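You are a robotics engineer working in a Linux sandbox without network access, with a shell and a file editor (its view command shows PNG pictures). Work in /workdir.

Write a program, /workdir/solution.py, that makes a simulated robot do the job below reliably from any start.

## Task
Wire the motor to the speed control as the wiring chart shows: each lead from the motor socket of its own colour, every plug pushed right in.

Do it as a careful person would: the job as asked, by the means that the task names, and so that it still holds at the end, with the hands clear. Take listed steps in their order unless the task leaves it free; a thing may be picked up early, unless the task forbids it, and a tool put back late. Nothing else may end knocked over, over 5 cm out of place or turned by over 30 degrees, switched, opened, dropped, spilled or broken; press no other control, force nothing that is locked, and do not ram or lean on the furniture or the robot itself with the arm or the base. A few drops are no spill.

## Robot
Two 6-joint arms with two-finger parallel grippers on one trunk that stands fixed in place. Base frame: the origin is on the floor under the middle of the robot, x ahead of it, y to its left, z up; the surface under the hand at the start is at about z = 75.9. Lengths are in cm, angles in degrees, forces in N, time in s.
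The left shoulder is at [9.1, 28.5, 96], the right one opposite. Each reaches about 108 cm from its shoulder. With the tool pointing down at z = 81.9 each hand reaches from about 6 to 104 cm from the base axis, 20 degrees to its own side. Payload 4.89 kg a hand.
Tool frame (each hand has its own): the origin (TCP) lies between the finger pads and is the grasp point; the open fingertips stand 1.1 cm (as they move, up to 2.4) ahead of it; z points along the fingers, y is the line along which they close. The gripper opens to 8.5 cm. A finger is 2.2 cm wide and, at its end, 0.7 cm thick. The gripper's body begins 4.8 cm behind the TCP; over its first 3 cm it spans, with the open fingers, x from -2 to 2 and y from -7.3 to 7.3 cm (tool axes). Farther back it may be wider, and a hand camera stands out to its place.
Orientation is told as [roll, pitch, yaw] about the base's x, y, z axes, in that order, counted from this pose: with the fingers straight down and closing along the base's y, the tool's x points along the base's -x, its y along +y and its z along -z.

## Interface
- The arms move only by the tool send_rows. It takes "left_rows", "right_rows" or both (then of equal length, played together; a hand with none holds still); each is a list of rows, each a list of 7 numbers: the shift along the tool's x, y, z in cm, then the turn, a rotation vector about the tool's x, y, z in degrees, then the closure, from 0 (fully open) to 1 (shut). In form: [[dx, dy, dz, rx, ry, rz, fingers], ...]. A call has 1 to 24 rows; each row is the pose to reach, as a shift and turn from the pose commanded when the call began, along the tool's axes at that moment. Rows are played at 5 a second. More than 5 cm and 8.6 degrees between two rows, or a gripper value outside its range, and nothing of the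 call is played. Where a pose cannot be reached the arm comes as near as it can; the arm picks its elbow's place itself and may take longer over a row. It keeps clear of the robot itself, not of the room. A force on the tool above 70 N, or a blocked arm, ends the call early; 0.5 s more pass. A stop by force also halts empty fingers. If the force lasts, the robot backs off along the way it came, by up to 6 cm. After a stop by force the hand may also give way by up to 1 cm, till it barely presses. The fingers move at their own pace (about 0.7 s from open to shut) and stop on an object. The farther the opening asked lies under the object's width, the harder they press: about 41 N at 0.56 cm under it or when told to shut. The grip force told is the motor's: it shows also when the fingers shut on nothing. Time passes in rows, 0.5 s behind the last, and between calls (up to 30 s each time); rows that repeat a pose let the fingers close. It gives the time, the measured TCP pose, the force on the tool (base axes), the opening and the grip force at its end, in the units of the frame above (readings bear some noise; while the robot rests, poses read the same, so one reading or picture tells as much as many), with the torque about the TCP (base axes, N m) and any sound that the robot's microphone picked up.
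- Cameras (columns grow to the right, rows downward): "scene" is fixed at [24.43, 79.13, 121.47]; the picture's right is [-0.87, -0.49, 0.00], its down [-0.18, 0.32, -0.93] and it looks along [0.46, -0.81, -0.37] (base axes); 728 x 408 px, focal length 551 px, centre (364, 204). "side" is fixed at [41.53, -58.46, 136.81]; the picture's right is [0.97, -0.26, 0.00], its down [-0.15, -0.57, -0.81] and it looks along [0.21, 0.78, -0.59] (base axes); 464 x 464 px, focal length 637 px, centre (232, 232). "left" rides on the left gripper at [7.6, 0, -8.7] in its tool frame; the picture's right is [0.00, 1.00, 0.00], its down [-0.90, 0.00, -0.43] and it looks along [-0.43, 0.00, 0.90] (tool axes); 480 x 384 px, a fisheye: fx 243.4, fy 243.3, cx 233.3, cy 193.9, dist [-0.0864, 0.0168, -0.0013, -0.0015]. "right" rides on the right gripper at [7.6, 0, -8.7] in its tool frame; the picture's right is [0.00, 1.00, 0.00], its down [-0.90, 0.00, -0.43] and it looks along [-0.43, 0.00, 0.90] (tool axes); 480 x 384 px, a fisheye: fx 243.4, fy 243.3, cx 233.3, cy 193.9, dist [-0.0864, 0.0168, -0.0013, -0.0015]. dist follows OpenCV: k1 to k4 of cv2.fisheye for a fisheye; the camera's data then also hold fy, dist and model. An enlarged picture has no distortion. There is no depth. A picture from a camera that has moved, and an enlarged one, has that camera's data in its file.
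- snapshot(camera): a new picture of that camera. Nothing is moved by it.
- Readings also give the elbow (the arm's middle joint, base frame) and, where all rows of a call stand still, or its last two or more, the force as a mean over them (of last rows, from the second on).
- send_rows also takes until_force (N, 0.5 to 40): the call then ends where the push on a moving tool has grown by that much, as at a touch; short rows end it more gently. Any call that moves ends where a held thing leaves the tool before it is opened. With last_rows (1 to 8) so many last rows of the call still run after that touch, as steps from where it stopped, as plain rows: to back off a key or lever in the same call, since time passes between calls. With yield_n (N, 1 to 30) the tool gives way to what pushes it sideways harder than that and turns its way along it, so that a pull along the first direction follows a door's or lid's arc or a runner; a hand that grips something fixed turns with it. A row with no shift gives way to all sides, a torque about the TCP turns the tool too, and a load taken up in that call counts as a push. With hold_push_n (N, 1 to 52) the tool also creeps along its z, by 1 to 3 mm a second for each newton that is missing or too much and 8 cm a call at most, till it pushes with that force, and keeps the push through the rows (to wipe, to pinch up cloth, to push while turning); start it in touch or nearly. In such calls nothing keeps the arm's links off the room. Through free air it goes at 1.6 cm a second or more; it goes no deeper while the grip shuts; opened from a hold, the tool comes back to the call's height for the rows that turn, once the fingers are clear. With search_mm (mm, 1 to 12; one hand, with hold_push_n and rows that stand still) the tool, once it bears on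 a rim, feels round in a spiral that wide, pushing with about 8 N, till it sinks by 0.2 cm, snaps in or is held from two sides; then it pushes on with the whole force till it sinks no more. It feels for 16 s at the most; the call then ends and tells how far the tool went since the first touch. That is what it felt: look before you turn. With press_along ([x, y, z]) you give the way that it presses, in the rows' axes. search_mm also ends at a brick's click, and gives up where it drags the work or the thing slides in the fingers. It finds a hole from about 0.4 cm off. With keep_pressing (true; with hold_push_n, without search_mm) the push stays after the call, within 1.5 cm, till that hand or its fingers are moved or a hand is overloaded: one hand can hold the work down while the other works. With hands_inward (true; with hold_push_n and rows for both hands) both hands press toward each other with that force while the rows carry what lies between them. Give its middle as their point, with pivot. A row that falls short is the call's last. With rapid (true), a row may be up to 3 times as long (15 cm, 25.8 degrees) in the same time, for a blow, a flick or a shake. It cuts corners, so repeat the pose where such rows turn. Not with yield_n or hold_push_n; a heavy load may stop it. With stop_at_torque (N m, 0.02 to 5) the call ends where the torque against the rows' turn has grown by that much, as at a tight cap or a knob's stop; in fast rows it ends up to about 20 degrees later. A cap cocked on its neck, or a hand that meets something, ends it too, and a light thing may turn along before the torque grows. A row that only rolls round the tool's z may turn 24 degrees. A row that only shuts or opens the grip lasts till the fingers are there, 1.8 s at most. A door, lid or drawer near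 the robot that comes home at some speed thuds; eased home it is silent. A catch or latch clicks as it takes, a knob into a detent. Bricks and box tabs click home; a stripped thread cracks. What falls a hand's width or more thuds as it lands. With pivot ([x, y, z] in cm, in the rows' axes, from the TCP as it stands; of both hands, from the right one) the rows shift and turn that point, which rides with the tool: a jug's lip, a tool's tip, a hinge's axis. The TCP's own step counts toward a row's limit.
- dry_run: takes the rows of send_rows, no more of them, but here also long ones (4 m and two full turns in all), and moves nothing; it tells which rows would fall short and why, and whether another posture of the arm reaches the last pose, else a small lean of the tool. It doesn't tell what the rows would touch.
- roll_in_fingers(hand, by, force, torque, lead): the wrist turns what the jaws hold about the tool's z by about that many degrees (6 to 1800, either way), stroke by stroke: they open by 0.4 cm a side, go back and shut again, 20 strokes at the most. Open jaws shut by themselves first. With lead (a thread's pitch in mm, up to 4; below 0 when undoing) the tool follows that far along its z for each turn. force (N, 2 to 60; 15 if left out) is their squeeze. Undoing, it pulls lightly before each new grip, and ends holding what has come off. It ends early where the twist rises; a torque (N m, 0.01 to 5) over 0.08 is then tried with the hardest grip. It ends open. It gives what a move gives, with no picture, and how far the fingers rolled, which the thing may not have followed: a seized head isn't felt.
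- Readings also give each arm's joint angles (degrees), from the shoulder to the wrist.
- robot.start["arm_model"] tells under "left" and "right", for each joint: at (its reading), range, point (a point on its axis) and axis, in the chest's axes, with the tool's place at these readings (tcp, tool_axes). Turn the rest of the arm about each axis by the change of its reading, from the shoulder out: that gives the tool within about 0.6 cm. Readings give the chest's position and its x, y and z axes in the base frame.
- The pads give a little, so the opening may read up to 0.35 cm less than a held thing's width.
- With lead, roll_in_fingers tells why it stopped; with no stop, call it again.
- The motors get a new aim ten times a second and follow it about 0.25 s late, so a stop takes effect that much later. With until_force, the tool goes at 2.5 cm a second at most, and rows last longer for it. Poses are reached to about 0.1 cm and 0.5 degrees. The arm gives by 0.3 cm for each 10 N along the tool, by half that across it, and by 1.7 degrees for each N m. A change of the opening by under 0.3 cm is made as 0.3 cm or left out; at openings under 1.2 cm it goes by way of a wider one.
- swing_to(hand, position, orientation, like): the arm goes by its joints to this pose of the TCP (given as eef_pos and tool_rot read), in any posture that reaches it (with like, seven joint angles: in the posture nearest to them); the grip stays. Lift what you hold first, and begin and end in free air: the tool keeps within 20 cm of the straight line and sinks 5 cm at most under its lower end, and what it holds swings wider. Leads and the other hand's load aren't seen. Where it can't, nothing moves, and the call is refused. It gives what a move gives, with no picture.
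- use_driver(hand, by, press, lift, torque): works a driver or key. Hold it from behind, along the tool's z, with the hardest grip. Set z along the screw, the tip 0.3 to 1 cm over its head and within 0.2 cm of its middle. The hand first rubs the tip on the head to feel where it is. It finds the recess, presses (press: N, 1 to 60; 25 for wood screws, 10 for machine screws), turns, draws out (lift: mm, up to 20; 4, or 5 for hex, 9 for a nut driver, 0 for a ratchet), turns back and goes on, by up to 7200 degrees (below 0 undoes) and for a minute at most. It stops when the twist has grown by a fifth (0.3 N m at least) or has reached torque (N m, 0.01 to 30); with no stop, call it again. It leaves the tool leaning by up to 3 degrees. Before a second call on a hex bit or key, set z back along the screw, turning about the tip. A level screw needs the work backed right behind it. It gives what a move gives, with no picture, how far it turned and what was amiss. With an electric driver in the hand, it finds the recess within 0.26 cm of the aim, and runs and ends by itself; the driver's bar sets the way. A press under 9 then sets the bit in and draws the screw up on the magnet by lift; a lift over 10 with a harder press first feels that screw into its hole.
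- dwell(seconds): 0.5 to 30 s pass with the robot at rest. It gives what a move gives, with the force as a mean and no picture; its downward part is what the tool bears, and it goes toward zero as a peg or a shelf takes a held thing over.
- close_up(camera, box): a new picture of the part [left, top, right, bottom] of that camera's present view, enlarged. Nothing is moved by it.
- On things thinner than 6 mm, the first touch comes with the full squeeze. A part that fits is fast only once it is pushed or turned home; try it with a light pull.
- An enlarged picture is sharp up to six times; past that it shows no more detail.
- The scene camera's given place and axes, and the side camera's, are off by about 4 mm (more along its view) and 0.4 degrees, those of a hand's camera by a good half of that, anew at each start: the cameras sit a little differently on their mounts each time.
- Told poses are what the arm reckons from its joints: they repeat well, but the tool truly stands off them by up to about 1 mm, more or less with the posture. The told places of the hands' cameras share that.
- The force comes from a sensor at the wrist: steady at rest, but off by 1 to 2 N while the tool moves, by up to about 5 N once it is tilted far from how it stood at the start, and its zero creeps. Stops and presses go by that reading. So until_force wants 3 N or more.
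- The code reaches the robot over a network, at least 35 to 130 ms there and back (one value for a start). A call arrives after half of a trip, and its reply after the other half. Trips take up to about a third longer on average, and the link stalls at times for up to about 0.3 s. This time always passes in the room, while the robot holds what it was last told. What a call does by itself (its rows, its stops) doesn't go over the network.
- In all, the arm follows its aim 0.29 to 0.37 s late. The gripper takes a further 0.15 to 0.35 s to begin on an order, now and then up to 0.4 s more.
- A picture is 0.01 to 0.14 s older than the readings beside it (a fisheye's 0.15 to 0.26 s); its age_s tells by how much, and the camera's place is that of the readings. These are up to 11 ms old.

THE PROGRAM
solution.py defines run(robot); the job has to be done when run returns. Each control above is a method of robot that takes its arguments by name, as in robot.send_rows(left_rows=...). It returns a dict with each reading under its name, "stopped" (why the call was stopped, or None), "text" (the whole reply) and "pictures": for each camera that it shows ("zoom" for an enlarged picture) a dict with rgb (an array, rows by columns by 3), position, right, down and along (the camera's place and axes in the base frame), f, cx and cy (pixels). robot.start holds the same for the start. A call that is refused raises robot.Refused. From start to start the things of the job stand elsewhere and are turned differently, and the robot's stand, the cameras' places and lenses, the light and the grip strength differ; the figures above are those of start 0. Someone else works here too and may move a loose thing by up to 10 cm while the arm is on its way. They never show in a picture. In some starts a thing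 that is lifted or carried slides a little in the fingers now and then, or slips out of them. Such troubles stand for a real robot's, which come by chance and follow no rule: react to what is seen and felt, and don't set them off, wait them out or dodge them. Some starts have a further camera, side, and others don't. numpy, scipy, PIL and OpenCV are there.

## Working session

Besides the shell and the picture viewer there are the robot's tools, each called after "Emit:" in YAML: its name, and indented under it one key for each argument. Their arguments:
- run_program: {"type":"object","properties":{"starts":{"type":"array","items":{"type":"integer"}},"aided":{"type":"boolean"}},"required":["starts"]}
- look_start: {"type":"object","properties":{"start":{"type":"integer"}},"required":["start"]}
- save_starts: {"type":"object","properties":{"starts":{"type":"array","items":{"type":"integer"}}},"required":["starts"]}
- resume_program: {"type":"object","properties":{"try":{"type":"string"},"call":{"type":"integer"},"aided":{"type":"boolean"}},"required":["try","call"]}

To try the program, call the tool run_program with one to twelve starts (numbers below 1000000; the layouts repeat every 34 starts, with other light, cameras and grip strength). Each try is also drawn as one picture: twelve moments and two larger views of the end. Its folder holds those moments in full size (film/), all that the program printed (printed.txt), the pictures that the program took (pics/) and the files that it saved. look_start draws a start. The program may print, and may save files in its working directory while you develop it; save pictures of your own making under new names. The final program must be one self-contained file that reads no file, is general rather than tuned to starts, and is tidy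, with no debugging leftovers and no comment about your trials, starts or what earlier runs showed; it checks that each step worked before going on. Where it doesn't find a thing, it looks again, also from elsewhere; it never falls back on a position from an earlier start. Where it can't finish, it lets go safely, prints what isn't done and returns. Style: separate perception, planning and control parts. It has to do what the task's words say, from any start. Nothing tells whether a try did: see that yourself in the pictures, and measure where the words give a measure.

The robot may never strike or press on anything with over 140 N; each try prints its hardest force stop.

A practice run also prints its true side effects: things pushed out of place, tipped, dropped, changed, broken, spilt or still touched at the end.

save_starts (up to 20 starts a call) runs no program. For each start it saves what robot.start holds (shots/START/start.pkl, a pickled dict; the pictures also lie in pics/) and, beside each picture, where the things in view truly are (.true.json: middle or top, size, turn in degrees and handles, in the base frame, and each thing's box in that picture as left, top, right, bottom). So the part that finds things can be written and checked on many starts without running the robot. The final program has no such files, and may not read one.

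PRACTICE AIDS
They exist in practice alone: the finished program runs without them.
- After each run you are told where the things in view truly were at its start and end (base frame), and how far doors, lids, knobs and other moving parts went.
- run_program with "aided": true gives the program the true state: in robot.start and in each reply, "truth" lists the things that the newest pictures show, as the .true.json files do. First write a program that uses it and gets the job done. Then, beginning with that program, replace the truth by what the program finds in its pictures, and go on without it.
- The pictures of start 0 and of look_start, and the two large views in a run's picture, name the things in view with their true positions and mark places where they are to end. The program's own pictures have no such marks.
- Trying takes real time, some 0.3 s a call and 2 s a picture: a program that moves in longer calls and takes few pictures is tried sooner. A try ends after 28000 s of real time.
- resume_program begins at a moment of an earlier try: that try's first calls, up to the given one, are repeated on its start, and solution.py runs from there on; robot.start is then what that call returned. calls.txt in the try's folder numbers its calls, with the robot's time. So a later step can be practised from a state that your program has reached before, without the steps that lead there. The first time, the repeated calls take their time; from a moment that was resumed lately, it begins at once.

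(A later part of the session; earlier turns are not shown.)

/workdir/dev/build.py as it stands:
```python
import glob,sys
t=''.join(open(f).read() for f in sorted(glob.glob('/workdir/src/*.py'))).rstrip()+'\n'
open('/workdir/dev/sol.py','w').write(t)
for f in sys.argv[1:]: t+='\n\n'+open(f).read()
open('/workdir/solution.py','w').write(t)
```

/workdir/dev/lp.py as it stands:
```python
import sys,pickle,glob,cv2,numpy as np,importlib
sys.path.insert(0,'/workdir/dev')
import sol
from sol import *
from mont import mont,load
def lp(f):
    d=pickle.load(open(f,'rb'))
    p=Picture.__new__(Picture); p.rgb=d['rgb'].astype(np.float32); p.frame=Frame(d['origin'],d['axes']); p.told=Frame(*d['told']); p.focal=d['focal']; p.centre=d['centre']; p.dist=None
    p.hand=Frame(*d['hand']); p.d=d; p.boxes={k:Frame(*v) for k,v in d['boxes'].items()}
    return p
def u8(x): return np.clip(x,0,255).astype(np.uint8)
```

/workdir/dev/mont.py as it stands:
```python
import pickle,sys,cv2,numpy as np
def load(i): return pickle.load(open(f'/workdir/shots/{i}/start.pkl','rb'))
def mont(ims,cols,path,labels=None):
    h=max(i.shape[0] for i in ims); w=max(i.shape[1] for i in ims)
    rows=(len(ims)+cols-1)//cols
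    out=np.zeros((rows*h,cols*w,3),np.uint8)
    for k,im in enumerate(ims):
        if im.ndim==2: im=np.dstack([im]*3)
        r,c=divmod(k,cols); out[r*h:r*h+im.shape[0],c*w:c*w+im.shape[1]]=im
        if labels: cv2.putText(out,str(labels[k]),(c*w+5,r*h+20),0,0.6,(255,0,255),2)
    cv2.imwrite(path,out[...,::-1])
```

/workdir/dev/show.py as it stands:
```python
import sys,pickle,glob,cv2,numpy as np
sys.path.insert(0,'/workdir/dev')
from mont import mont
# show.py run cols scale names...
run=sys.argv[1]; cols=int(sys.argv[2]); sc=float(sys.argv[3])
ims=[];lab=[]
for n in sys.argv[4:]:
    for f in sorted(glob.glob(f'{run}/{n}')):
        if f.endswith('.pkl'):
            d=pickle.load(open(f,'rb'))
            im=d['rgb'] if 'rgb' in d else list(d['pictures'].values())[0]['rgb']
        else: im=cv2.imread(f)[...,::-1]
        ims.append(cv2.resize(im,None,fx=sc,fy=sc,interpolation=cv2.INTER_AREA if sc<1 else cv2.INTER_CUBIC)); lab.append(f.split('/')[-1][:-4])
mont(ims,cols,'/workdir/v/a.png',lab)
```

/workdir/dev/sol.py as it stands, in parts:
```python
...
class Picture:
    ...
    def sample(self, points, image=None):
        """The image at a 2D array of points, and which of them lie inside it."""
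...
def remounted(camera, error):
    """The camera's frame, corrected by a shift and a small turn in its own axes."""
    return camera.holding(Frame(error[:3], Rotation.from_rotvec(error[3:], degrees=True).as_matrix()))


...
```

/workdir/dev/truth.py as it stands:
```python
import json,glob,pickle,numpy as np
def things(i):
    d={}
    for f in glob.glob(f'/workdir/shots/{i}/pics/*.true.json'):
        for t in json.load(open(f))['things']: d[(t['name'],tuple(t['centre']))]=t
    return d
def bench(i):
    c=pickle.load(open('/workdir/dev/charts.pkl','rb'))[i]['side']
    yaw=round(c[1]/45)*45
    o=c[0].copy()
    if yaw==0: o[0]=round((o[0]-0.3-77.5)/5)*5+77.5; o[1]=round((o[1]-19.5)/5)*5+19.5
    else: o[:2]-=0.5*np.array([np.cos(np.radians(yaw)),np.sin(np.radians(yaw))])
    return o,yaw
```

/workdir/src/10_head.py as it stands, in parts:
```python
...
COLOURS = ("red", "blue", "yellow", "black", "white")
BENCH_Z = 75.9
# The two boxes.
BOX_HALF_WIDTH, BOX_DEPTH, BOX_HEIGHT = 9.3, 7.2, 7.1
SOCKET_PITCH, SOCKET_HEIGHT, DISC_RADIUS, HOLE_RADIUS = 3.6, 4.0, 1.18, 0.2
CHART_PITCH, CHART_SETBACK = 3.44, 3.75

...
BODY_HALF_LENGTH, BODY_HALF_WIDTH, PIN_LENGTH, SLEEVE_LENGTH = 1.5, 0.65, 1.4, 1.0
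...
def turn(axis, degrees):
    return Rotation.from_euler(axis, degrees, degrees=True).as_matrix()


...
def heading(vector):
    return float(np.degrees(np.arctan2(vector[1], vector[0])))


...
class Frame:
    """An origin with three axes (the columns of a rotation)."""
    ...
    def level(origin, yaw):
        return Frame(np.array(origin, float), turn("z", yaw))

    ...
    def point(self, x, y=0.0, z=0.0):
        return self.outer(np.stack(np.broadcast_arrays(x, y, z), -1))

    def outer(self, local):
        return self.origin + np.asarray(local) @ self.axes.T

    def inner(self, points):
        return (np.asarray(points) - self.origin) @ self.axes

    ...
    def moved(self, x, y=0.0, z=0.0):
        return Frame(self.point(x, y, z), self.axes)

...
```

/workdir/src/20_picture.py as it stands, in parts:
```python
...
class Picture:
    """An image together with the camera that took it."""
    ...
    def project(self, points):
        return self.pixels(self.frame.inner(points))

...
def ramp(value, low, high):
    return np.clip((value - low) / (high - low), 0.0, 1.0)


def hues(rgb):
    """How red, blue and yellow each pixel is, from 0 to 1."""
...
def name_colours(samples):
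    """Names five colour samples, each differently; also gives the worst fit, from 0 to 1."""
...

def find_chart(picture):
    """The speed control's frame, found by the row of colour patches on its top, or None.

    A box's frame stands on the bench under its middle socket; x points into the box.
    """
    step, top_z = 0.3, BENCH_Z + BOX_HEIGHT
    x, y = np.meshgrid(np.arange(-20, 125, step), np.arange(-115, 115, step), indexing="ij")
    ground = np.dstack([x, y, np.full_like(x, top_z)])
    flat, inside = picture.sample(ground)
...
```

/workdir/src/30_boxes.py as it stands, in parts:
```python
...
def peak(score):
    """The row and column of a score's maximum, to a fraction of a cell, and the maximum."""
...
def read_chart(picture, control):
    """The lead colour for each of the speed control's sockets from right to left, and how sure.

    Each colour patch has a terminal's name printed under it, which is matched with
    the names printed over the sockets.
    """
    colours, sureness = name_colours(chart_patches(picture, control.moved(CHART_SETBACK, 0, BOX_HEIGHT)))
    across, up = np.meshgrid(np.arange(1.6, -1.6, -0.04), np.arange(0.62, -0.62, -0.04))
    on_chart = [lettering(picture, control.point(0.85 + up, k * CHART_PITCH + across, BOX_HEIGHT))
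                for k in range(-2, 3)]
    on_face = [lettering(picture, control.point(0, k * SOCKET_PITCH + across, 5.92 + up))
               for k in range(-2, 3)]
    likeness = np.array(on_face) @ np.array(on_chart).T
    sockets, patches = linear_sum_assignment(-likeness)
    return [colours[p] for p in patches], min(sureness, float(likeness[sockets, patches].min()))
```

View /workdir/v/a.png

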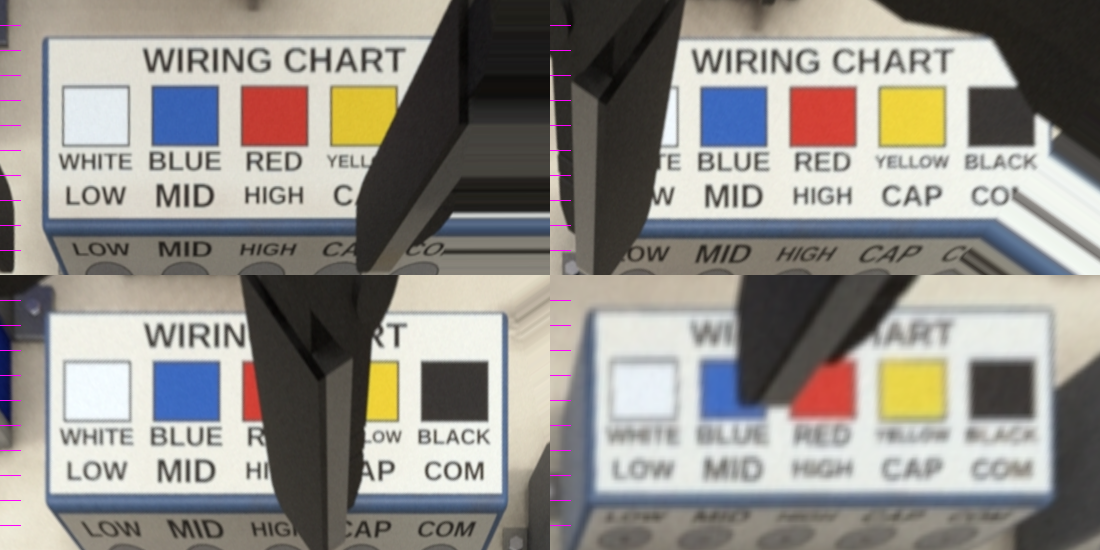

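```bash
cd /workdir && cat > /tmp/t.py <<'EOF'
import sys; sys.path.insert(0,'/workdir/dev')
from lp import *
run='runs/009_start0'; c=Frame.level([77.47,19.52,75.9],-0.08); e=np.array([ 0.07,-0.05,-0.23,-0.08,-0.06,-0.01])
p=lp(run+'/003_run.pkl'); p.frame=remounted(p.told,e)
x=np.arange(9,-1,-0.1)
v=p.sample(c.point(x[:,None],np.array([[3.6,4.3]]),7.03))[0].mean((1,2))
print([(round(a,1),int(b)) for a,b in zip(x.tolist(),v)])
y=np.arange(10,-10,-0.1)
v=p.sample(c.point(np.array([[4.5,4.6]]),y[:,None],7.03))[0].mean((1,2))
print([(round(a,1),int(b)) for a,b,g in zip(y.tolist(),v,np.gradient(v)) if abs(g)>15])
EOF
python3 /tmp/t.py; python3 dev/show.py runs/009_start0 4 0.9 '00[4-8]_*.pkl' '01[2-6]*.pkl'
```

```text
[(9.0, 148), (8.9, 151), (8.8, 154), (8.7, 158), (8.6, 162), (8.5, 167), (8.4, 168), (8.3, 169), (8.2, 171), (8.1, 170), (8.0, 174), (7.9, 174), (7.8, 155), (7.7, 180), (7.6, 227), (7.5, 235), (7.4, 234), (7.3, 227), (7.2, 221), (7.1, 212), (7.0, 201), (6.9, 189), (6.8, 178), (6.7, 167), (6.6, 161), (6.5, 164), (6.4, 187), (6.3, 223), (6.2, 235), (6.1, 233), (6.0, 235), (5.9, 226), (5.8, 165), (5.7, 115), (5.6, 118), (5.5, 119), (5.4, 118), (5.3, 118), (5.2, 119), (5.1, 120), (5.0, 120), (4.9, 119), (4.8, 119), (4.7, 119), (4.6, 119), (4.5, 120), (4.4, 117), (4.3, 118), (4.2, 120), (4.1, 120), (4.0, 119), (3.9, 120), (3.8, 121), (3.7, 120), (3.6, 119), (3.5, 116), (3.4, 129), (3.3, 205), (3.2, 228), (3.1, 198), (3.0, 187), (2.9, 189), (2.8, 189), (2.7, 189), (2.6, 193), (2.5, 208), (2.4, 226), (2.3, 236), (2.2, 236), (2.1, 236), (2.0, 235), (1.9, 228), (1.8, 192), (1.7, 165), (1.6, 163), (1.5, 162), (1.4, 157), (1.3, 142), (1.2, 109), (1.1, 81), (1.0, 88), (0.9, 170), (0.8, 233), (0.7, 235), (0.6, 236), (0.5, 217), (0.4, 142), (0.3, 111), (0.2, 125), (0.1, 123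), (0.0, 106), (-0.1, 91), (-0.2, 78), (-0.3, 75), (-0.4, 109), (-0.5, 128), (-0.6, 103), (-0.7, 45), (-0.8, 45), (-0.9, 73)]
[(9.4, 157), (9.2, 131), (9.1, 213), (8.7, 235), (8.6, 189), (8.5, 204), (8.4, 248), (6.0, 235), (5.8, 221), (5.1, 235), (5.0, 189), (4.9, 107), (2.3, 126), (2.2, 225), (1.5, 235), (1.4, 201), (1.3, 107), (0.8, 105), (0.7, 66), (-2.0, 50), (-2.1, 84), (-3.0, 81), (-3.1, 40), (-3.6, 35), (-3.7, 69), (-3.8, 165), (-4.8, 171), (-5.0, 201), (-5.1, 239), (-5.8, 228), (-5.9, 94), (-6.0, 54), (-8.5, 64), (-8.6, 193), (-8.7, 242), (-9.1, 224), (-9.2, 119), (-9.3, 109), (-9.4, 186), (-9.5, 217)]
```

View /workdir/v/a.png

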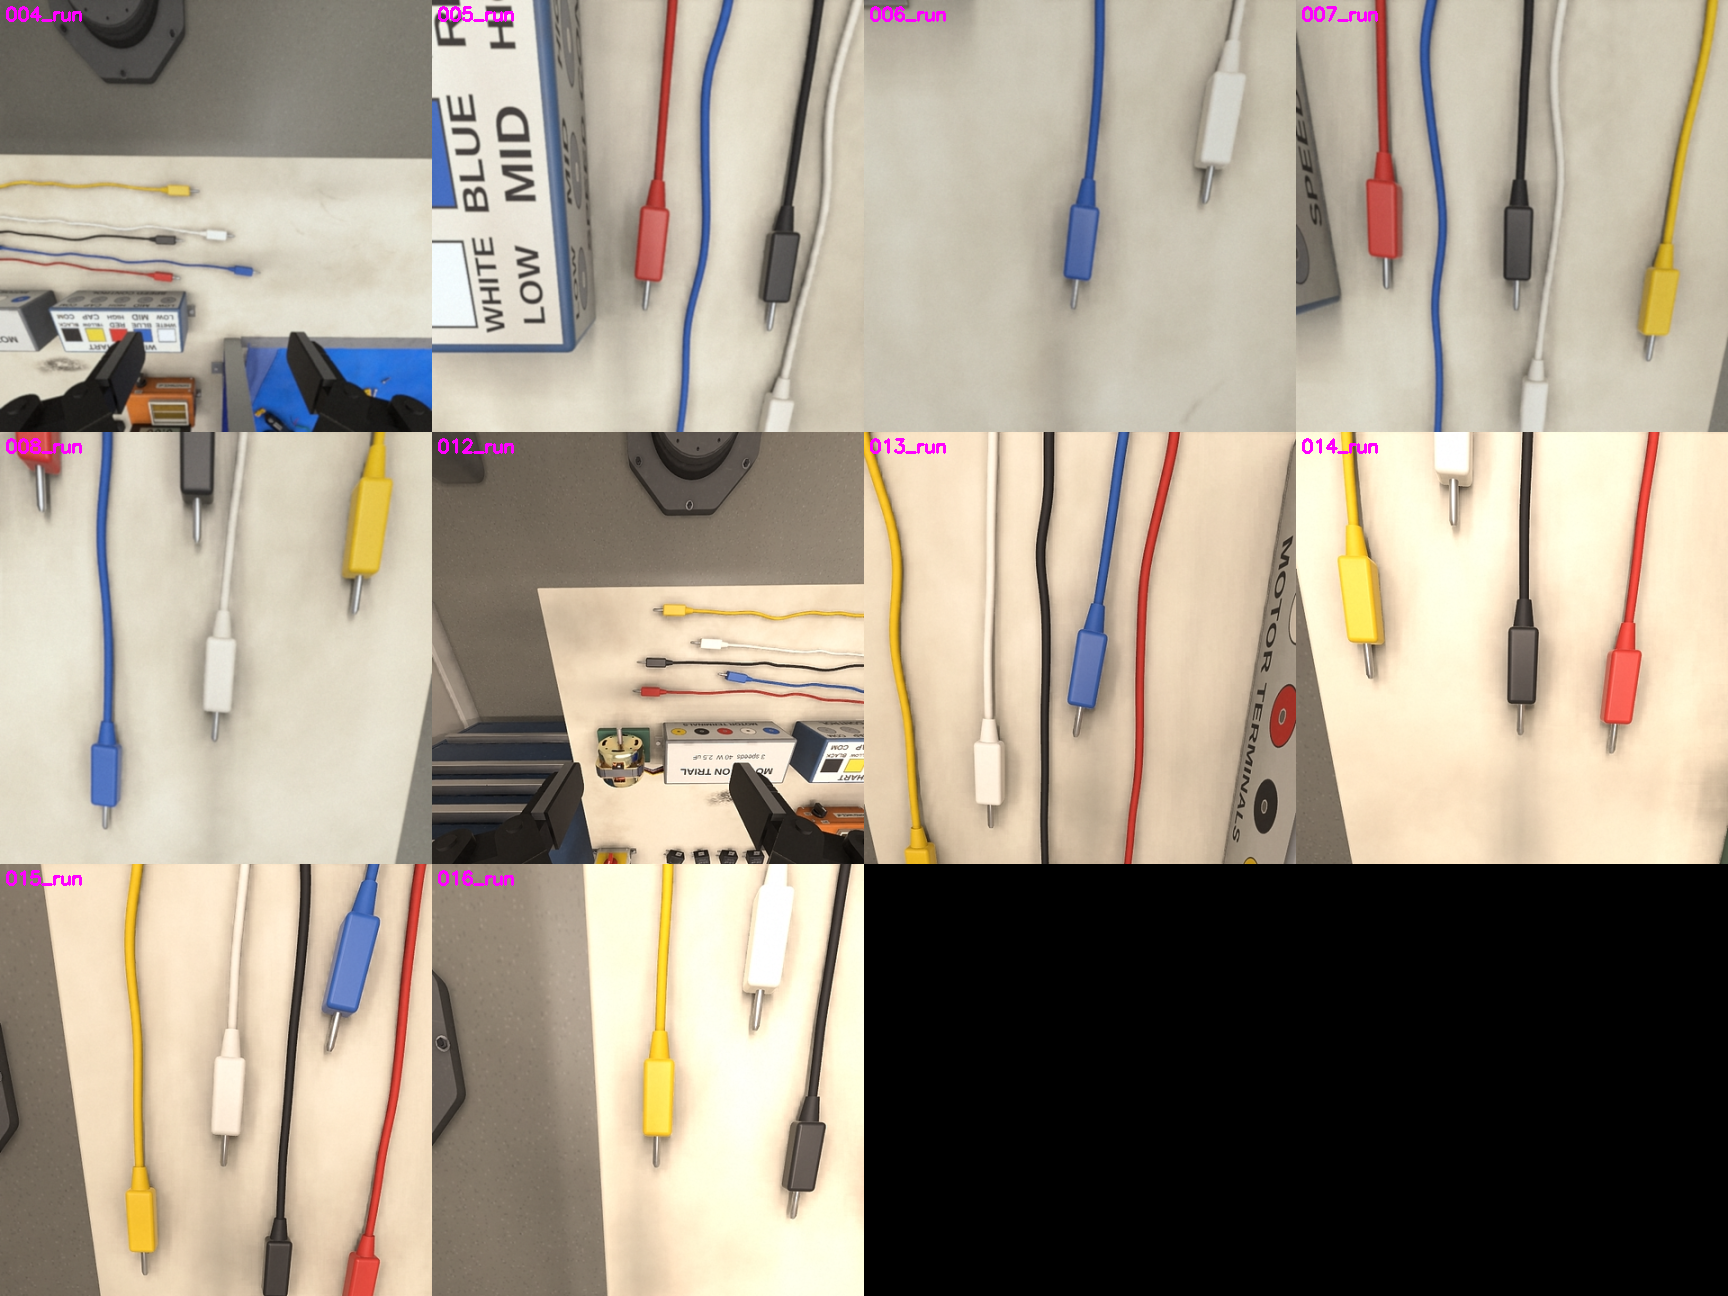

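```bash
cd /workdir && python3 - <<'EOF'
s=open('src/10_head.py').read()
s=s.replace('BOX_HALF_WIDTH, BOX_DEPTH, BOX_HEIGHT = 9.3, 7.2, 7.1','BOX_HALF_WIDTH, BOX_DEPTH, BOX_HEIGHT = 9.4, 8.0, 7.03')
s=s.replace('CHART_PITCH, CHART_SETBACK = 3.44, 3.75','PATCH_SETBACK, NAME_SETBACK, NAME_HEIGHT = 4.58, 1.38, 5.92')
open('src/10_head.py','w').write(s)

s=open('src/20_picture.py').read()
a=s.index('def find_chart')
s=s[:a]+'''def find_charts(picture):
    """Likely frames of the speed control, found by the colour patches on its top, with their scores.

    A box's frame stands on the bench under its middle socket; x points into the box.
    """
    step, top_z = 0.3, BENCH_Z + BOX_HEIGHT
    x, y = np.meshgrid(np.arange(-20, 125, step), np.arange(-115, 115, step), indexing="ij")
    ground = np.dstack([x, y, np.full_like(x, top_z)])
    flat, inside = picture.sample(ground)
    blobs = []
    for strength in hues(flat).values():
        mask = ndimage.binary_opening((strength > 0.6) & inside, np.ones((4, 4)))
        _, _, stats, middles = cv2.connectedComponentsWithStats(mask.astype(np.uint8))
        areas = stats[:, cv2.CC_STAT_AREA] * step ** 2
        blobs.append([ground[0, 0, :2] + step * m[::-1] for m in middles[(areas > 2.5) & (areas < 10)]])
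    found = []
    for trio in map(np.array, itertools.product(*blobs)):
        if np.ptp(trio, axis=0).max() > 5 * SOCKET_PITCH:
            continue
        for places in itertools.permutations(range(-2, 3), 3):
            design = np.column_stack([np.ones(3), places])
            middle, stride = np.linalg.lstsq(design, trio, rcond=None)[0]
            miss = np.abs(design @ [middle, stride] - trio).max() + abs(np.linalg.norm(stride) - SOCKET_PITCH)
            box = Frame.level([*middle, BENCH_Z], heading(stride) - 90).moved(-PATCH_SETBACK)
            if miss < 0.6 and box.axes[:, 0] @ box.origin > 0:
                found.append((name_colours(chart_patches(picture, box))[1] * chart_paper(picture, box) - 0.5 * miss, box))
    return sorted((f for f in found if f[0] > 0.3), key=lambda f: -f[0])


def chart_patches(picture, control):
    """The colours of the chart's five patches, from right to left."""
    x, y = np.meshgrid(PATCH_SETBACK + np.linspace(-0.6, 0.6, 7), np.linspace(-0.7, 0.7, 7))
    return [np.median(picture.sample(control.point(x, y + k * SOCKET_PITCH, BOX_HEIGHT))[0], axis=(0, 1))
            for k in range(-2, 3)]


def chart_paper(picture, control):
    """How evenly white the chart is before and behind each of its patches, from 0 to 1."""
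    levels = []
    for k, rows in itertools.product(range(-2, 3), (np.linspace(0.8, 3.0, 9), np.linspace(6.1, 7.3, 5))):
        x, y = np.meshgrid(rows, k * SOCKET_PITCH + np.linspace(-1.5, 1.5, 13))
        paper, inside = picture.sample(control.point(x, y, BOX_HEIGHT))
        levels.append(np.percentile(paper.min(-1) * inside, 70))
    return float(ramp(min(levels) / max(*levels, 1.0), 0.4, 0.8))


'''
open('src/20_picture.py','w').write(s)

s=open('src/30_boxes.py').read()
s=s.replace('name_colours(chart_patches(picture, control.moved(CHART_SETBACK, 0, BOX_HEIGHT)))','name_colours(chart_patches(picture, control))')
s=s.replace('control.point(0.85 + up, k * CHART_PITCH + across, BOX_HEIGHT)','control.point(NAME_SETBACK + up, k * SOCKET_PITCH + across, BOX_HEIGHT)')
s=s.replace('5.92 + up','NAME_HEIGHT + up')
open('src/30_boxes.py','w').write(s)
EOF
cat > src/40_plugs.py <<'EOF'
@dataclass
class Plug:
    """A plug's frame lies in the middle of its body, with x along the pin."""
    colour: str
    frame: Frame
    score: float


def block(frame, xs, ys, zs):
    """The corners of a block that is aligned with a frame."""
    return frame.outer(list(itertools.product(xs, ys, zs)))


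def lead_maps(flat, seen, step):
    """For each lead colour, how much each cell of a flattened view of the bench looks like it."""
    bench = np.percentile(flat[seen], 65, axis=0) if seen.any() else np.full(3, 200.0)
    relative = (flat / np.maximum(bench, 1.0)).astype(np.float32)
    maps = hues(np.minimum(relative, 1.3))
    plain = 1 - np.minimum(sum(maps.values()), 1)
    maps["black"] = plain * (1 - ramp(relative.max(-1), 0.42, 0.6))
    weight = (seen & (plain > 0.9) & (relative.min(-1) > 0.7)).astype(np.float32)
    size = (2 * round(2.5 / step) + 1,) * 2
    around = cv2.blur(relative * weight[..., None], size) / (cv2.blur(weight, size)[..., None] + 1e-3)
    lift = cv2.GaussianBlur(np.log((relative + 0.01) / (around + 0.01)), (0, 0), 0.07 / step)
    maps["white"] = weight * ramp(2.0 * lift[..., 2] - lift[..., 0], 0.035, 0.12)
    return {colour: (value * seen).astype(np.float32) for colour, value in maps.items()}


class BenchView:
    """A picture flattened onto the height of lying plugs, in a level frame's x and y."""

    def __init__(self, picture, frame, xs, ys, step, solids):
        self.frame, self.step = Frame(np.array([*frame.origin[:2], BENCH_Z + BODY_HALF_WIDTH]), frame.axes), step
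        self.corner = np.array([xs[0], ys[0]])
        x, y = np.meshgrid(np.arange(*xs, step), np.arange(*ys, step), indexing="ij")
        points = self.frame.point(x, y)
        self.flat, inside = picture.sample(points)
        hidden = np.zeros(picture.rgb.shape[:2], np.uint8)
        for solid in solids:
            cv2.fillConvexPoly(hidden, cv2.convexHull(np.round(picture.project(solid)).astype(np.int32)), 1)
        self.seen = inside & (picture.sample(points, hidden)[0] == 0)
        self.maps = lead_maps(self.flat, self.seen, step)

    def _template(self, yaw, patches):
        """A kernel that adds up the weighted means of rectangles in a plug's frame."""
        half = round(4.6 / self.step)
        x, y = np.mgrid[-half:half + 1, -half:half + 1] * self.step
        c, s = np.cos(np.radians(yaw)), np.sin(np.radians(yaw))
        along, across = c * x + s * y, np.abs(c * y - s * x)
        kernel = np.zeros(x.shape, np.float32)
        for weight, (back, front), (near, far) in patches:
            part = (ramp(np.minimum(along - back, front - along), -0.1, 0.1)
                    * ramp(np.minimum(across - near, far - across), -0.1, 0.1))
            kernel += weight * part / part.sum()
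        return kernel

    def plugs(self, colour, least=0.45):
        """The plugs of one colour that show, the clearest first."""
        patches = [(0.8, (-1.45, 1.45), (-1, 0.6)), (0.2, (-3.6, -1.7), (-1, 0.22)),
                   (-0.5, (-1.5, 1.5), (0.85, 1.4)), (-0.25, (1.8, 3.2), (-1, 0.6)), (-0.15, (-2.8, -1.8), (0.55, 1.0))]
        yaws = np.arange(0, 360, 10)
        scores = np.stack([cv2.filter2D(self.maps[colour], -1, self._template(yaw, patches),
                                        borderType=cv2.BORDER_CONSTANT) for yaw in yaws])
        best, found = scores.max(0), []
        while best.max() > least and len(found) < 3:
            i, j = np.unravel_index(best.argmax(), best.shape)
            k = scores[:, i, j].argmax()
            yaw = yaws[k] + 10 * (peak(np.roll(scores[:, i, j], 1 - k)[:3])[0][0] - 1)
            origin = self.frame.point(*(self.corner + self.step * np.array([i, j])))
            found.append(Plug(colour, Frame.level(origin, self.frame.yaw + yaw), float(best[i, j])))
            cv2.circle(best, (int(j), int(i)), round(2.2 / self.step), 0, -1)
        return found

    def sample(self, image, points):
        at = ((self.frame.inner(points)[..., :2] - self.corner) / self.step).astype(np.float32)
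        return cv2.remap(image, at[..., 1], at[..., 0], cv2.INTER_LINEAR)


EOF
python3 dev/build.py; cat > /tmp/t.py <<'EOF'
import sys,time; sys.path.insert(0,'/workdir/dev')
from lp import *
import truth
for i in range(24):
    S=load(i)['pictures']; o,yaw=truth.bench(i); T=Frame.level(o,yaw); out=[]
    for c in S:
        for sc,b in find_charts(Picture(S[c])): out.append((round(sc,2),c[:2],np.round(T.inner(b.origin)[:2],1).tolist()))
    print(i,*sorted(out,reverse=True))
EOF
time python3 /tmp/t.py | sed 's/np.float64//g'
```

```text
0 ((0.95), 'sc', [-0.3, -0.1]) ((0.74), 'ri', [-0.1, 1.2])
1 ((0.98), 'si', [-0.0, -0.1]) ((0.96), 'sc', [0.1, -0.9])
2 ((0.94), 'si', [0.0, 0.2]) ((0.91), 'sc', [0.7, -1.0])
3 ((0.95), 'sc', [-0.8, 1.0]) ((0.93), 'ri', [0.3, 0.1]) ((0.83), 'si', [-0.2, 0.1])
4 ((0.98), 'sc', [-0.5, 0.9]) ((0.9), 'si', [-0.3, -0.0]) ((0.86), 'le', [-0.4, -2.9]) ((0.84), 'ri', [-0.1, 0.5])
5 ((0.98), 'si', [-0.3, -0.1]) ((0.98), 'ri', [0.3, 0.3]) ((0.97), 'sc', [0.3, -0.2])
6 ((0.97), 'le', [-0.0, -0.3]) ((0.96), 'sc', [-1.2, 0.2]) ((0.94), 'si', [-0.5, 0.4])
7 ((0.94), 'si', [0.1, 0.4]) ((0.94), 'sc', [0.3, 0.4])
8 ((0.95), 'si', [0.2, -0.2]) ((0.93), 'sc', [-1.2, 0.8])
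9 ((0.97), 'sc', [0.6, 0.2]) ((0.95), 'si', [-0.3, -0.0]) ((0.89), 'sc', [-8.3, -25.2]) ((0.82), 'ri', [1.7, 0.5])
10 ((0.96), 'sc', [-1.3, -0.0]) ((0.94), 'si', [0.5, -0.1])
11 ((1.0), 'si', [0.2, -0.1]) ((0.97), 'sc', [-0.3, -0.5])
12 ((0.96), 'sc', [1.0, -0.7]) ((0.96), 'le', [0.2, 0.1]) ((0.95), 'ri', [0.2, 0.1]) ((0.94), 'si', [-0.4, 0.2]) ((0.55), 'le', [0.1, -3.5])
13 ((1.0), 'le', [0.4, 0.1]) ((0.99), 'si', [-0.0, 0.6]) ((0.96), 'ri', [0.2, 0.1]) ((0.89), 'sc', [1.8, 1.7])
14 ((0.99), 'si', [0.3, 0.3]) ((0.86), 'sc', [0.0, 2.7])
15 ((0.98), 'ri', [-0.2, -0.2]) ((0.96), 'sc', [-1.0, -0.4]) ((0.94), 'si', [-0.4, -0.0])
16 ((0.99), 'si', [-0.0, 0.3]) ((0.97), 'sc', [-0.1, -0.5]) ((0.92), 'le', [-0.3, -0.3]) ((0.7), 'le', [-0.3, -3.9])
17 ((0.99), 'si', [-0.1, 0.2]) ((0.97), 'sc', [1.2, -0.2])
18 ((0.99), 'si', [-0.2, -0.0]) ((0.98), 'sc', [-0.8, -0.0])
19 ((0.96), 'sc', [-1.1, -0.2]) ((0.94), 'si', [-0.3, 0.1])
20 ((0.99), 'si', [-0.4, 0.1]) ((0.94), 'sc', [0.1, -0.1])
21 ((0.98), 'si', [-0.0, 0.0]) ((0.98), 'sc', [0.5, -0.7]) ((0.95), 'ri', [-0.3, -0.5])
22 ((1.0), 'si', [0.2, 0.4]) ((0.96), 'sc', [-0.6, 1.6]) ((0.95), 'ri', [0.2, -0.2])
23 ((0.98), 'si', [-0.0, -0.3]) ((0.95), 'sc', [-0.4, 0.0]) ((0.89), 'ri', [-0.6, -0.1])
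real	0m8.679s
user	0m8.163s
sys	0m1.040s
```

```bash
cd /workdir && cat >> dev/lp.py <<'EOF'
COL={'red':(255,0,0),'blue':(0,0,255),'yellow':(255,200,0),'black':(0,160,0),'white':(255,0,255)}
def draw_view(v,plugs,sc=1):
    im=u8(v.flat).copy(); im[~v.seen]//=2
    im=cv2.resize(im,None,fx=sc,fy=sc,interpolation=cv2.INTER_CUBIC)
    def px(P): return np.round((((v.frame.inner(P)[...,:2]-v.corner)/v.step+0.5)*sc-0.5)[...,::-1]*16).astype(np.int32)
    for p in plugs:
        cv2.polylines(im,[px(p.frame.point([-1.5,1.5,1.5,-1.5],[-.85,-.85,.85,.85]))],True,COL[p.colour],1,cv2.LINE_AA,4)
        cv2.polylines(im,[px(p.frame.point([2.9,3.6]))],False,COL[p.colour],1,cv2.LINE_AA,4)
    return im
EOF
cat > /tmp/t.py <<'EOF'
import sys,time; sys.path.insert(0,'/workdir/dev')
from lp import *
ims=[]
for run,c,E in (('runs/009_start4',Frame.level([61.59,-40.99,75.9],-45.05),[np.array([0.08,0.06,0.03,0.18,-0.12,-0.1])]*2),('runs/009_start0',Frame.level([77.47,19.52,75.9],0),[np.array([ 0.07,-0.05,-0.23,-0.08,-0.06,-0.01]),np.array([-0.28,0.1,0.34,0.,-0.25,0.])])):
    solids=[block(b,[0,8],[-9.4,9.4],[0,7]) for b in (c,c.moved(0,-23))]
    for i in (0,4,12):
        p=lp(run+'/%03d_run.pkl'%i); p.frame=remounted(p.told,E[i>8])
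        t=time.time(); v=BenchView(p,c,(-22,2),(-50,32),0.15,solids)
        P=[q for col in COLOURS for q in v.plugs(col,0.3)]
        print(run,i,round(time.time()-t,2),[(q.colour[:3],*np.round(c.inner(q.frame.origin)[:2],1).tolist(),round(q.frame.yaw-c.yaw),round(q.score,2)) for q in P])
        ims+=[draw_view(v,P,1.5)[::-1,::-1],cv2.resize(u8(255*v.maps['white']),None,fx=1.5,fy=1.5)[::-1,::-1]]
mont(ims,2,'v/a.png')
EOF
python3 /tmp/t.py
```

```text
runs/009_start4 0 0.61 [('red', -1.0, 4.0, 91, 0.97), ('red', -1.3, -37.1, -82, 0.92), ('red', -1.8, -34.8, 107, 0.69), ('blu', -6.1, 10.4, 89, 0.97), ('blu', -5.6, -30.5, -89, 0.96), ('blu', -5.5, -28.2, 82, 0.63), ('yel', -14.5, -3.9, 90, 0.95), ('yel', -14.8, -6.2, -98, 0.57), ('yel', -13.7, -15.6, 121, 0.49), ('bla', -14.4, -35.0, -82, 0.93), ('bla', 1.4, -41.4, -89, 0.9), ('bla', 1.4, -36.6, 89, 0.88), ('whi', -11.2, -27.8, -99, 0.85), ('whi', -8.9, 13.4, 82, 0.82), ('whi', -8.0, 7.3, 92, 0.51)]
runs/009_start4 4 0.57 [('red', -1.0, 4.0, 91, 0.92), ('red', -0.9, 1.7, -80, 0.61), ('red', -0.5, -0.5, -80, 0.43), ('blu', -6.1, 10.4, 90, 0.97), ('blu', -5.9, 8.2, -82, 0.58), ('blu', -6.4, 5.9, -97, 0.43), ('yel', -14.6, -3.8, 91, 0.97), ('yel', -14.8, -6.1, -98, 0.61), ('yel', -13.7, -15.6, 121, 0.51), ('bla', -10.9, 4.6, 82, 0.9), ('bla', -20.2, -17.1, -92, 0.57), ('bla', -11.3, 2.4, -109, 0.56), ('whi', -9.3, 13.3, 89, 0.85), ('whi', -9.1, 11.0, -89, 0.5), ('whi', -9.1, 15.5, 89, 0.33)]
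runs/009_start4 12 0.57 [('red', -1.5, -36.5, -88, 0.93), ('red', -0.9, 1.6, 90, 0.65), ('red', -1.3, -34.2, 83, 0.57), ('blu', -5.5, -30.2, -89, 0.95), ('blu', -5.4, -27.9, 82, 0.59), ('blu', -6.0, -25.7, 99, 0.41), ('yel', -7.1, -43.4, -81, 0.97), ('yel', -14.5, -5.3, 91, 0.77), ('yel', -7.6, -41.1, 107, 0.59), ('bla', -14.2, -35.6, -81, 0.86), ('bla', 1.4, -36.3, 91, 0.79), ('bla', 1.4, -41.9, -90, 0.78), ('whi', -11.2, -27.2, -101, 0.88), ('whi', -12.7, -7.7, 90, 0.66), ('whi', -4.0, -0.2, 90, 0.64)]
runs/009_start0 0 0.57 [('red', -5.5, -34.8, -90, 0.96), ('red', -2.5, 6.1, 80, 0.94), ('red', -5.7, -32.6, 97, 0.67), ('blu', -7.6, -21.4, -99, 0.95), ('blu', -3.7, 19.3, 81, 0.95), ('blu', -4.2, 17.0, -106, 0.61), ('yel', -16.6, -31.4, -90, 0.97), ('yel', -15.2, 9.5, 88, 0.92), ('yel', -16.8, -29.2, 96, 0.65), ('bla', -10.0, -33.8, -90, 0.96), ('bla', -8.7, 6.9, 89, 0.93), ('bla', 1.4, -41.8, -89, 0.91), ('whi', -12.2, -26.2, -90, 0.87), ('whi', -9.2, 15.0, 83, 0.79), ('whi', -14.4, -6.6, -102, 0.68)]
runs/009_start0 4 0.57 [('red', -2.7, 5.9, 82, 0.92), ('red', -3.1, 3.7, -107, 0.55), ('red', -3.0, 1.4, -90, 0.35), ('blu', -3.7, 19.1, 80, 0.95), ('blu', -4.3, 16.9, -108, 0.56), ('blu', -7.2, -17.5, -100, 0.43), ('yel', -15.4, 9.4, 89, 0.93), ('yel', -15.1, 7.1, -82, 0.57), ('yel', -16.2, -13.6, -89, 0.42), ('bla', -8.7, 7.0, 89, 0.75), ('bla', -21.4, -11.1, -88, 0.59), ('bla', -8.5, 4.8, -83, 0.47), ('whi', -9.2, 14.6, 82, 0.84), ('whi', -11.7, 8.3, 78, 0.51), ('whi', -12.0, 6.1, -98, 0.46)]
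runs/009_start0 12 0.58 [('red', -5.3, -34.6, -90, 0.96), ('red', -5.5, -32.3, 97, 0.58), ('red', -5.0, -30.0, 81, 0.43), ('blu', -7.6, -21.2, -100, 0.98), ('blu', -7.0, -19.0, 72, 0.59), ('blu', -5.5, -2.1, 80, 0.44), ('yel', -16.6, -31.1, -91, 0.96), ('yel', -16.8, -28.8, 97, 0.58), ('yel', -16.0, -7.0, 89, 0.47), ('bla', 1.4, -36.2, 90, 0.77), ('bla', -9.8, -33.7, -90, 0.76), ('bla', 1.4, -41.9, -90, 0.72), ('whi', -12.4, -25.7, -93, 0.85), ('whi', -13.6, -19.7, 80, 0.55), ('whi', -18.2, -28.1, 79, 0.52)]
```

View /workdir/v/a.png

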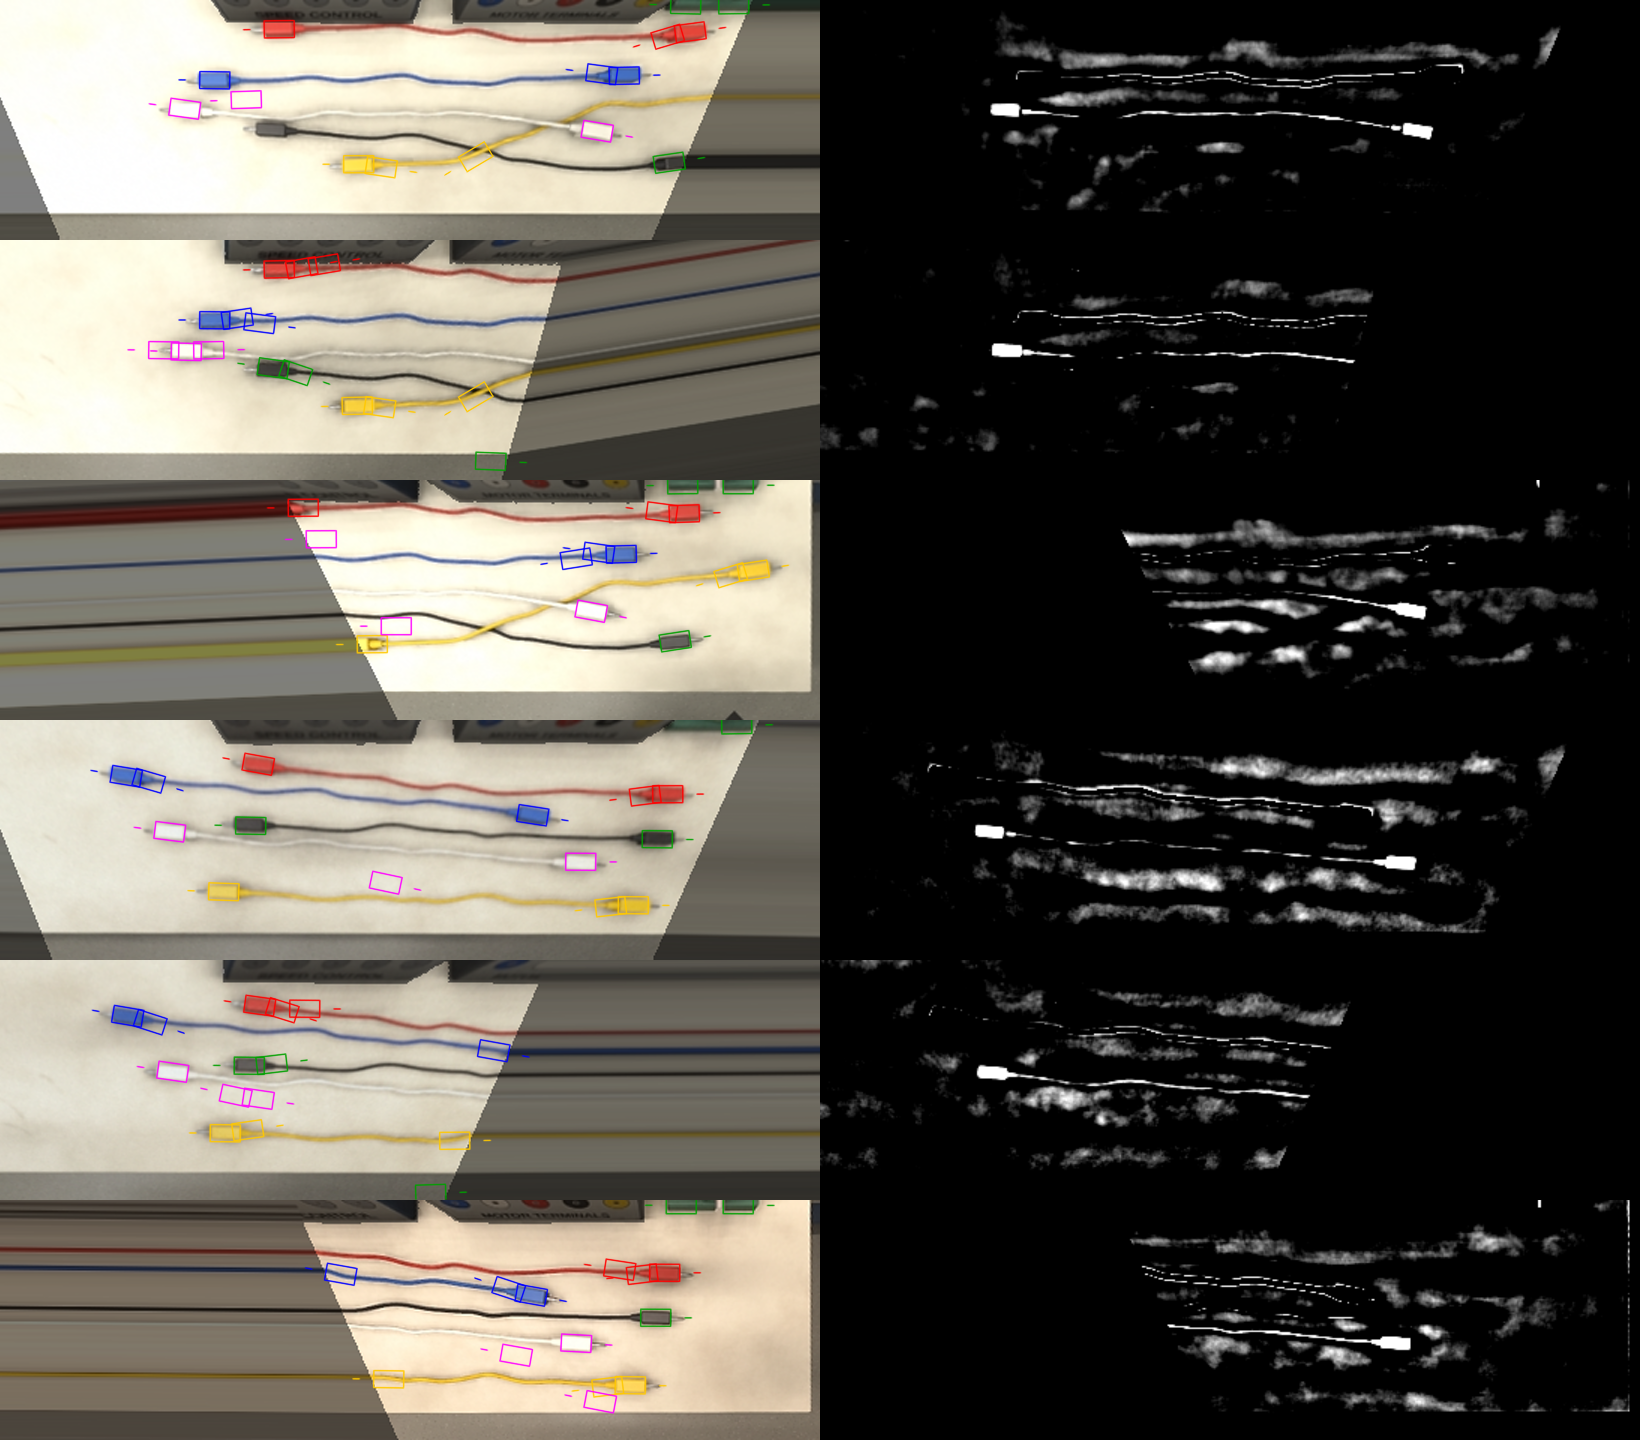

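```bash
cd /workdir && python3 - <<'EOF'
s=open('src/40_plugs.py').read()
a=s.index('def lead_maps'); b=s.index('class BenchView')
s=s[:a]+'''def local_mean(image, weight, radius):
    size = (2 * radius + 1,) * 2
    weight = weight.astype(np.float32)
    return cv2.blur(image * weight[..., None], size) / (cv2.blur(weight, size)[..., None] + 1e-4)


def lead_maps(flat, seen, step):
    """For each lead colour, how much each cell of a flattened view of the bench looks like it."""
    bench = np.percentile(flat[seen], 65, axis=0) if seen.any() else np.full(3, 200.0)
    relative = cv2.GaussianBlur((flat / np.maximum(bench, 1.0)).astype(np.float32), (0, 0), 0.05 / step)
    maps = hues(np.minimum(relative, 1.3))
    coloured = np.minimum(sum(maps.values()), 1)
    maps["black"] = (1 - ramp(relative.max(-1), 0.46, 0.62)) * (1 - ramp(np.ptp(relative, axis=-1), 0.08, 0.13))
    pale = seen & (relative.min(-1) > 0.7) & (ndimage.maximum_filter(coloured, 2 * round(0.15 / step) + 1) < 0.2)
    # White is brighter and bluer than the bench is where no shadow falls on it.
    shade = np.log(relative + 0.01) @ np.float32([[-1], [0], [2]])
    bare = pale
    for _ in range(3):
        lift = (shade - local_mean(shade, bare, round(3.0 / step)))[..., 0]
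        bare = pale & (lift > -0.025) & (lift < 0.09)
    maps["white"] = pale * ramp(lift, 0.035, 0.11)
    return {colour: (value * seen).astype(np.float32) for colour, value in maps.items()}


'''+s[b:]
s=s.replace('''        patches = [(0.8, (-1.45, 1.45), (-1, 0.6)), (0.2, (-3.6, -1.7), (-1, 0.22)),
                   (-0.5, (-1.5, 1.5), (0.85, 1.4)), (-0.25, (1.8, 3.2), (-1, 0.6)), (-0.15, (-2.8, -1.8), (0.55, 1.0))]
''','''        patches = [(0.7, (-1.45, 1.45), (0.25, 0.62)), (0.1, (-1.45, 1.45), (-1, 0.25)),
                   (0.2, (-3.2, -1.6), (-1, 0.2)), (-0.5, (-1.5, 1.5), (0.8, 1.3)),
                   (-0.3, (1.7, 2.8), (0.2, 0.7)), (-0.15, (3.1, 4.2), (-1, 0.3)), (-0.2, (-2.8, -1.7), (0.5, 0.9))]
''')
s=s.replace('''            cv2.circle(best, (int(j), int(i)), round(2.2 / self.step), 0, -1)
''','''            tail = np.round([j, i] - 2.0 * turn("z", yaw)[1::-1, 0] / self.step).astype(int)
            cv2.line(best, (int(j), int(i)), tail.tolist(), 0, round(4.4 / self.step))
''')
open('src/40_plugs.py','w').write(s)
EOF
python3 dev/build.py; cat > /tmp/t.py <<'EOF'
import sys,time; sys.path.insert(0,'/workdir/dev')
from lp import *
ims=[];im2=[]
for run,c,E in (('runs/009_start4',Frame.level([61.59,-40.99,75.9],-45.05),[np.array([0.08,0.06,0.03,0.18,-0.12,-0.1])]*2),('runs/009_start0',Frame.level([77.47,19.52,75.9],0),[np.array([ 0.07,-0.05,-0.23,-0.08,-0.06,-0.01]),np.array([-0.28,0.1,0.34,0.,-0.25,0.])])):
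    solids=[block(b,[0,8],[-9.4,9.4],[0,7]) for b in (c,c.moved(0,-23))]
    for i in (0,4,12):
        p=lp(run+'/%03d_run.pkl'%i); p.frame=remounted(p.told,E[i>8])
        t=time.time(); v=BenchView(p,c,(-22,2),(-50,32),0.15,solids)
        P=[q for col in COLOURS for q in v.plugs(col,0.4)]
        print(i,*['%s %.1f %.1f %d %.2f;'%(q.colour[:3],*c.inner(q.frame.origin)[:2],q.frame.yaw-c.yaw,q.score) for q in P])
    for i in (5,6,7,8,13,14,15,16):
        p=lp(run+'/%03d_run.pkl'%i); p.frame=remounted(p.told,E[i>8]); n=p.d['note']
        v=BenchView(p,Frame.level(n['centre'],c.yaw),(-6,6),(-6,6),0.08,solids)
        P=[q for col in COLOURS for q in v.plugs(col,0.4)]
        print('   ',n['colour'],*['%s %.2f %.2f %d %.2f;'%(q.colour[:3],*q.frame.inner(n['centre'])[:2],q.frame.yaw-c.yaw,q.score) for q in P if q.colour==n['colour']])
        im2+=[draw_view(v,P,1.4)[::-1,::-1],cv2.resize(u8(255*np.dstack([v.maps['white'],v.maps['black'],v.maps['red']+v.maps['blue']+v.maps['yellow']])),None,fx=1.4,fy=1.4)[::-1,::-1]]
mont(im2,8,'v/a.png')
EOF
python3 /tmp/t.py
```

```text
Traceback (most recent call last):
  File "/tmp/t.py", line 8, in <module>
    t=time.time(); v=BenchView(p,c,(-22,2),(-50,32),0.15,solids)
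                     ~~~~~~~~~^^^^^^^^^^^^^^^^^^^^^^^^^^^^^^^^^^
  File "/workdir/dev/sol.py", line 399, in __init__
    self.maps = lead_maps(self.flat, self.seen, step)
                ~~~~~~~~~^^^^^^^^^^^^^^^^^^^^^^^^^^^^
  File "/workdir/dev/sol.py", line 380, in lead_maps
    lift = (shade - local_mean(shade, bare, round(3.0 / step)))[..., 0]
                    ~~~~~~~~~~^^^^^^^^^^^^^^^^^^^^^^^^^^^^^^^^
  File "/workdir/dev/sol.py", line 365, in local_mean
    return cv2.blur(image * weight[..., None], size) / (cv2.blur(weight, size)[..., None] + 1e-4)
           ~~~~~~~~~~~~~~~~~~~~~~~~~~~~~~~~~~~~~~~~~~^~~~~~~~~~~~~~~~~~~~~~~~~~~~~~~~~~~~~~~~~~~~
ValueError: operands could not be broadcast together with shapes (160,547) (160,547,1) 
```

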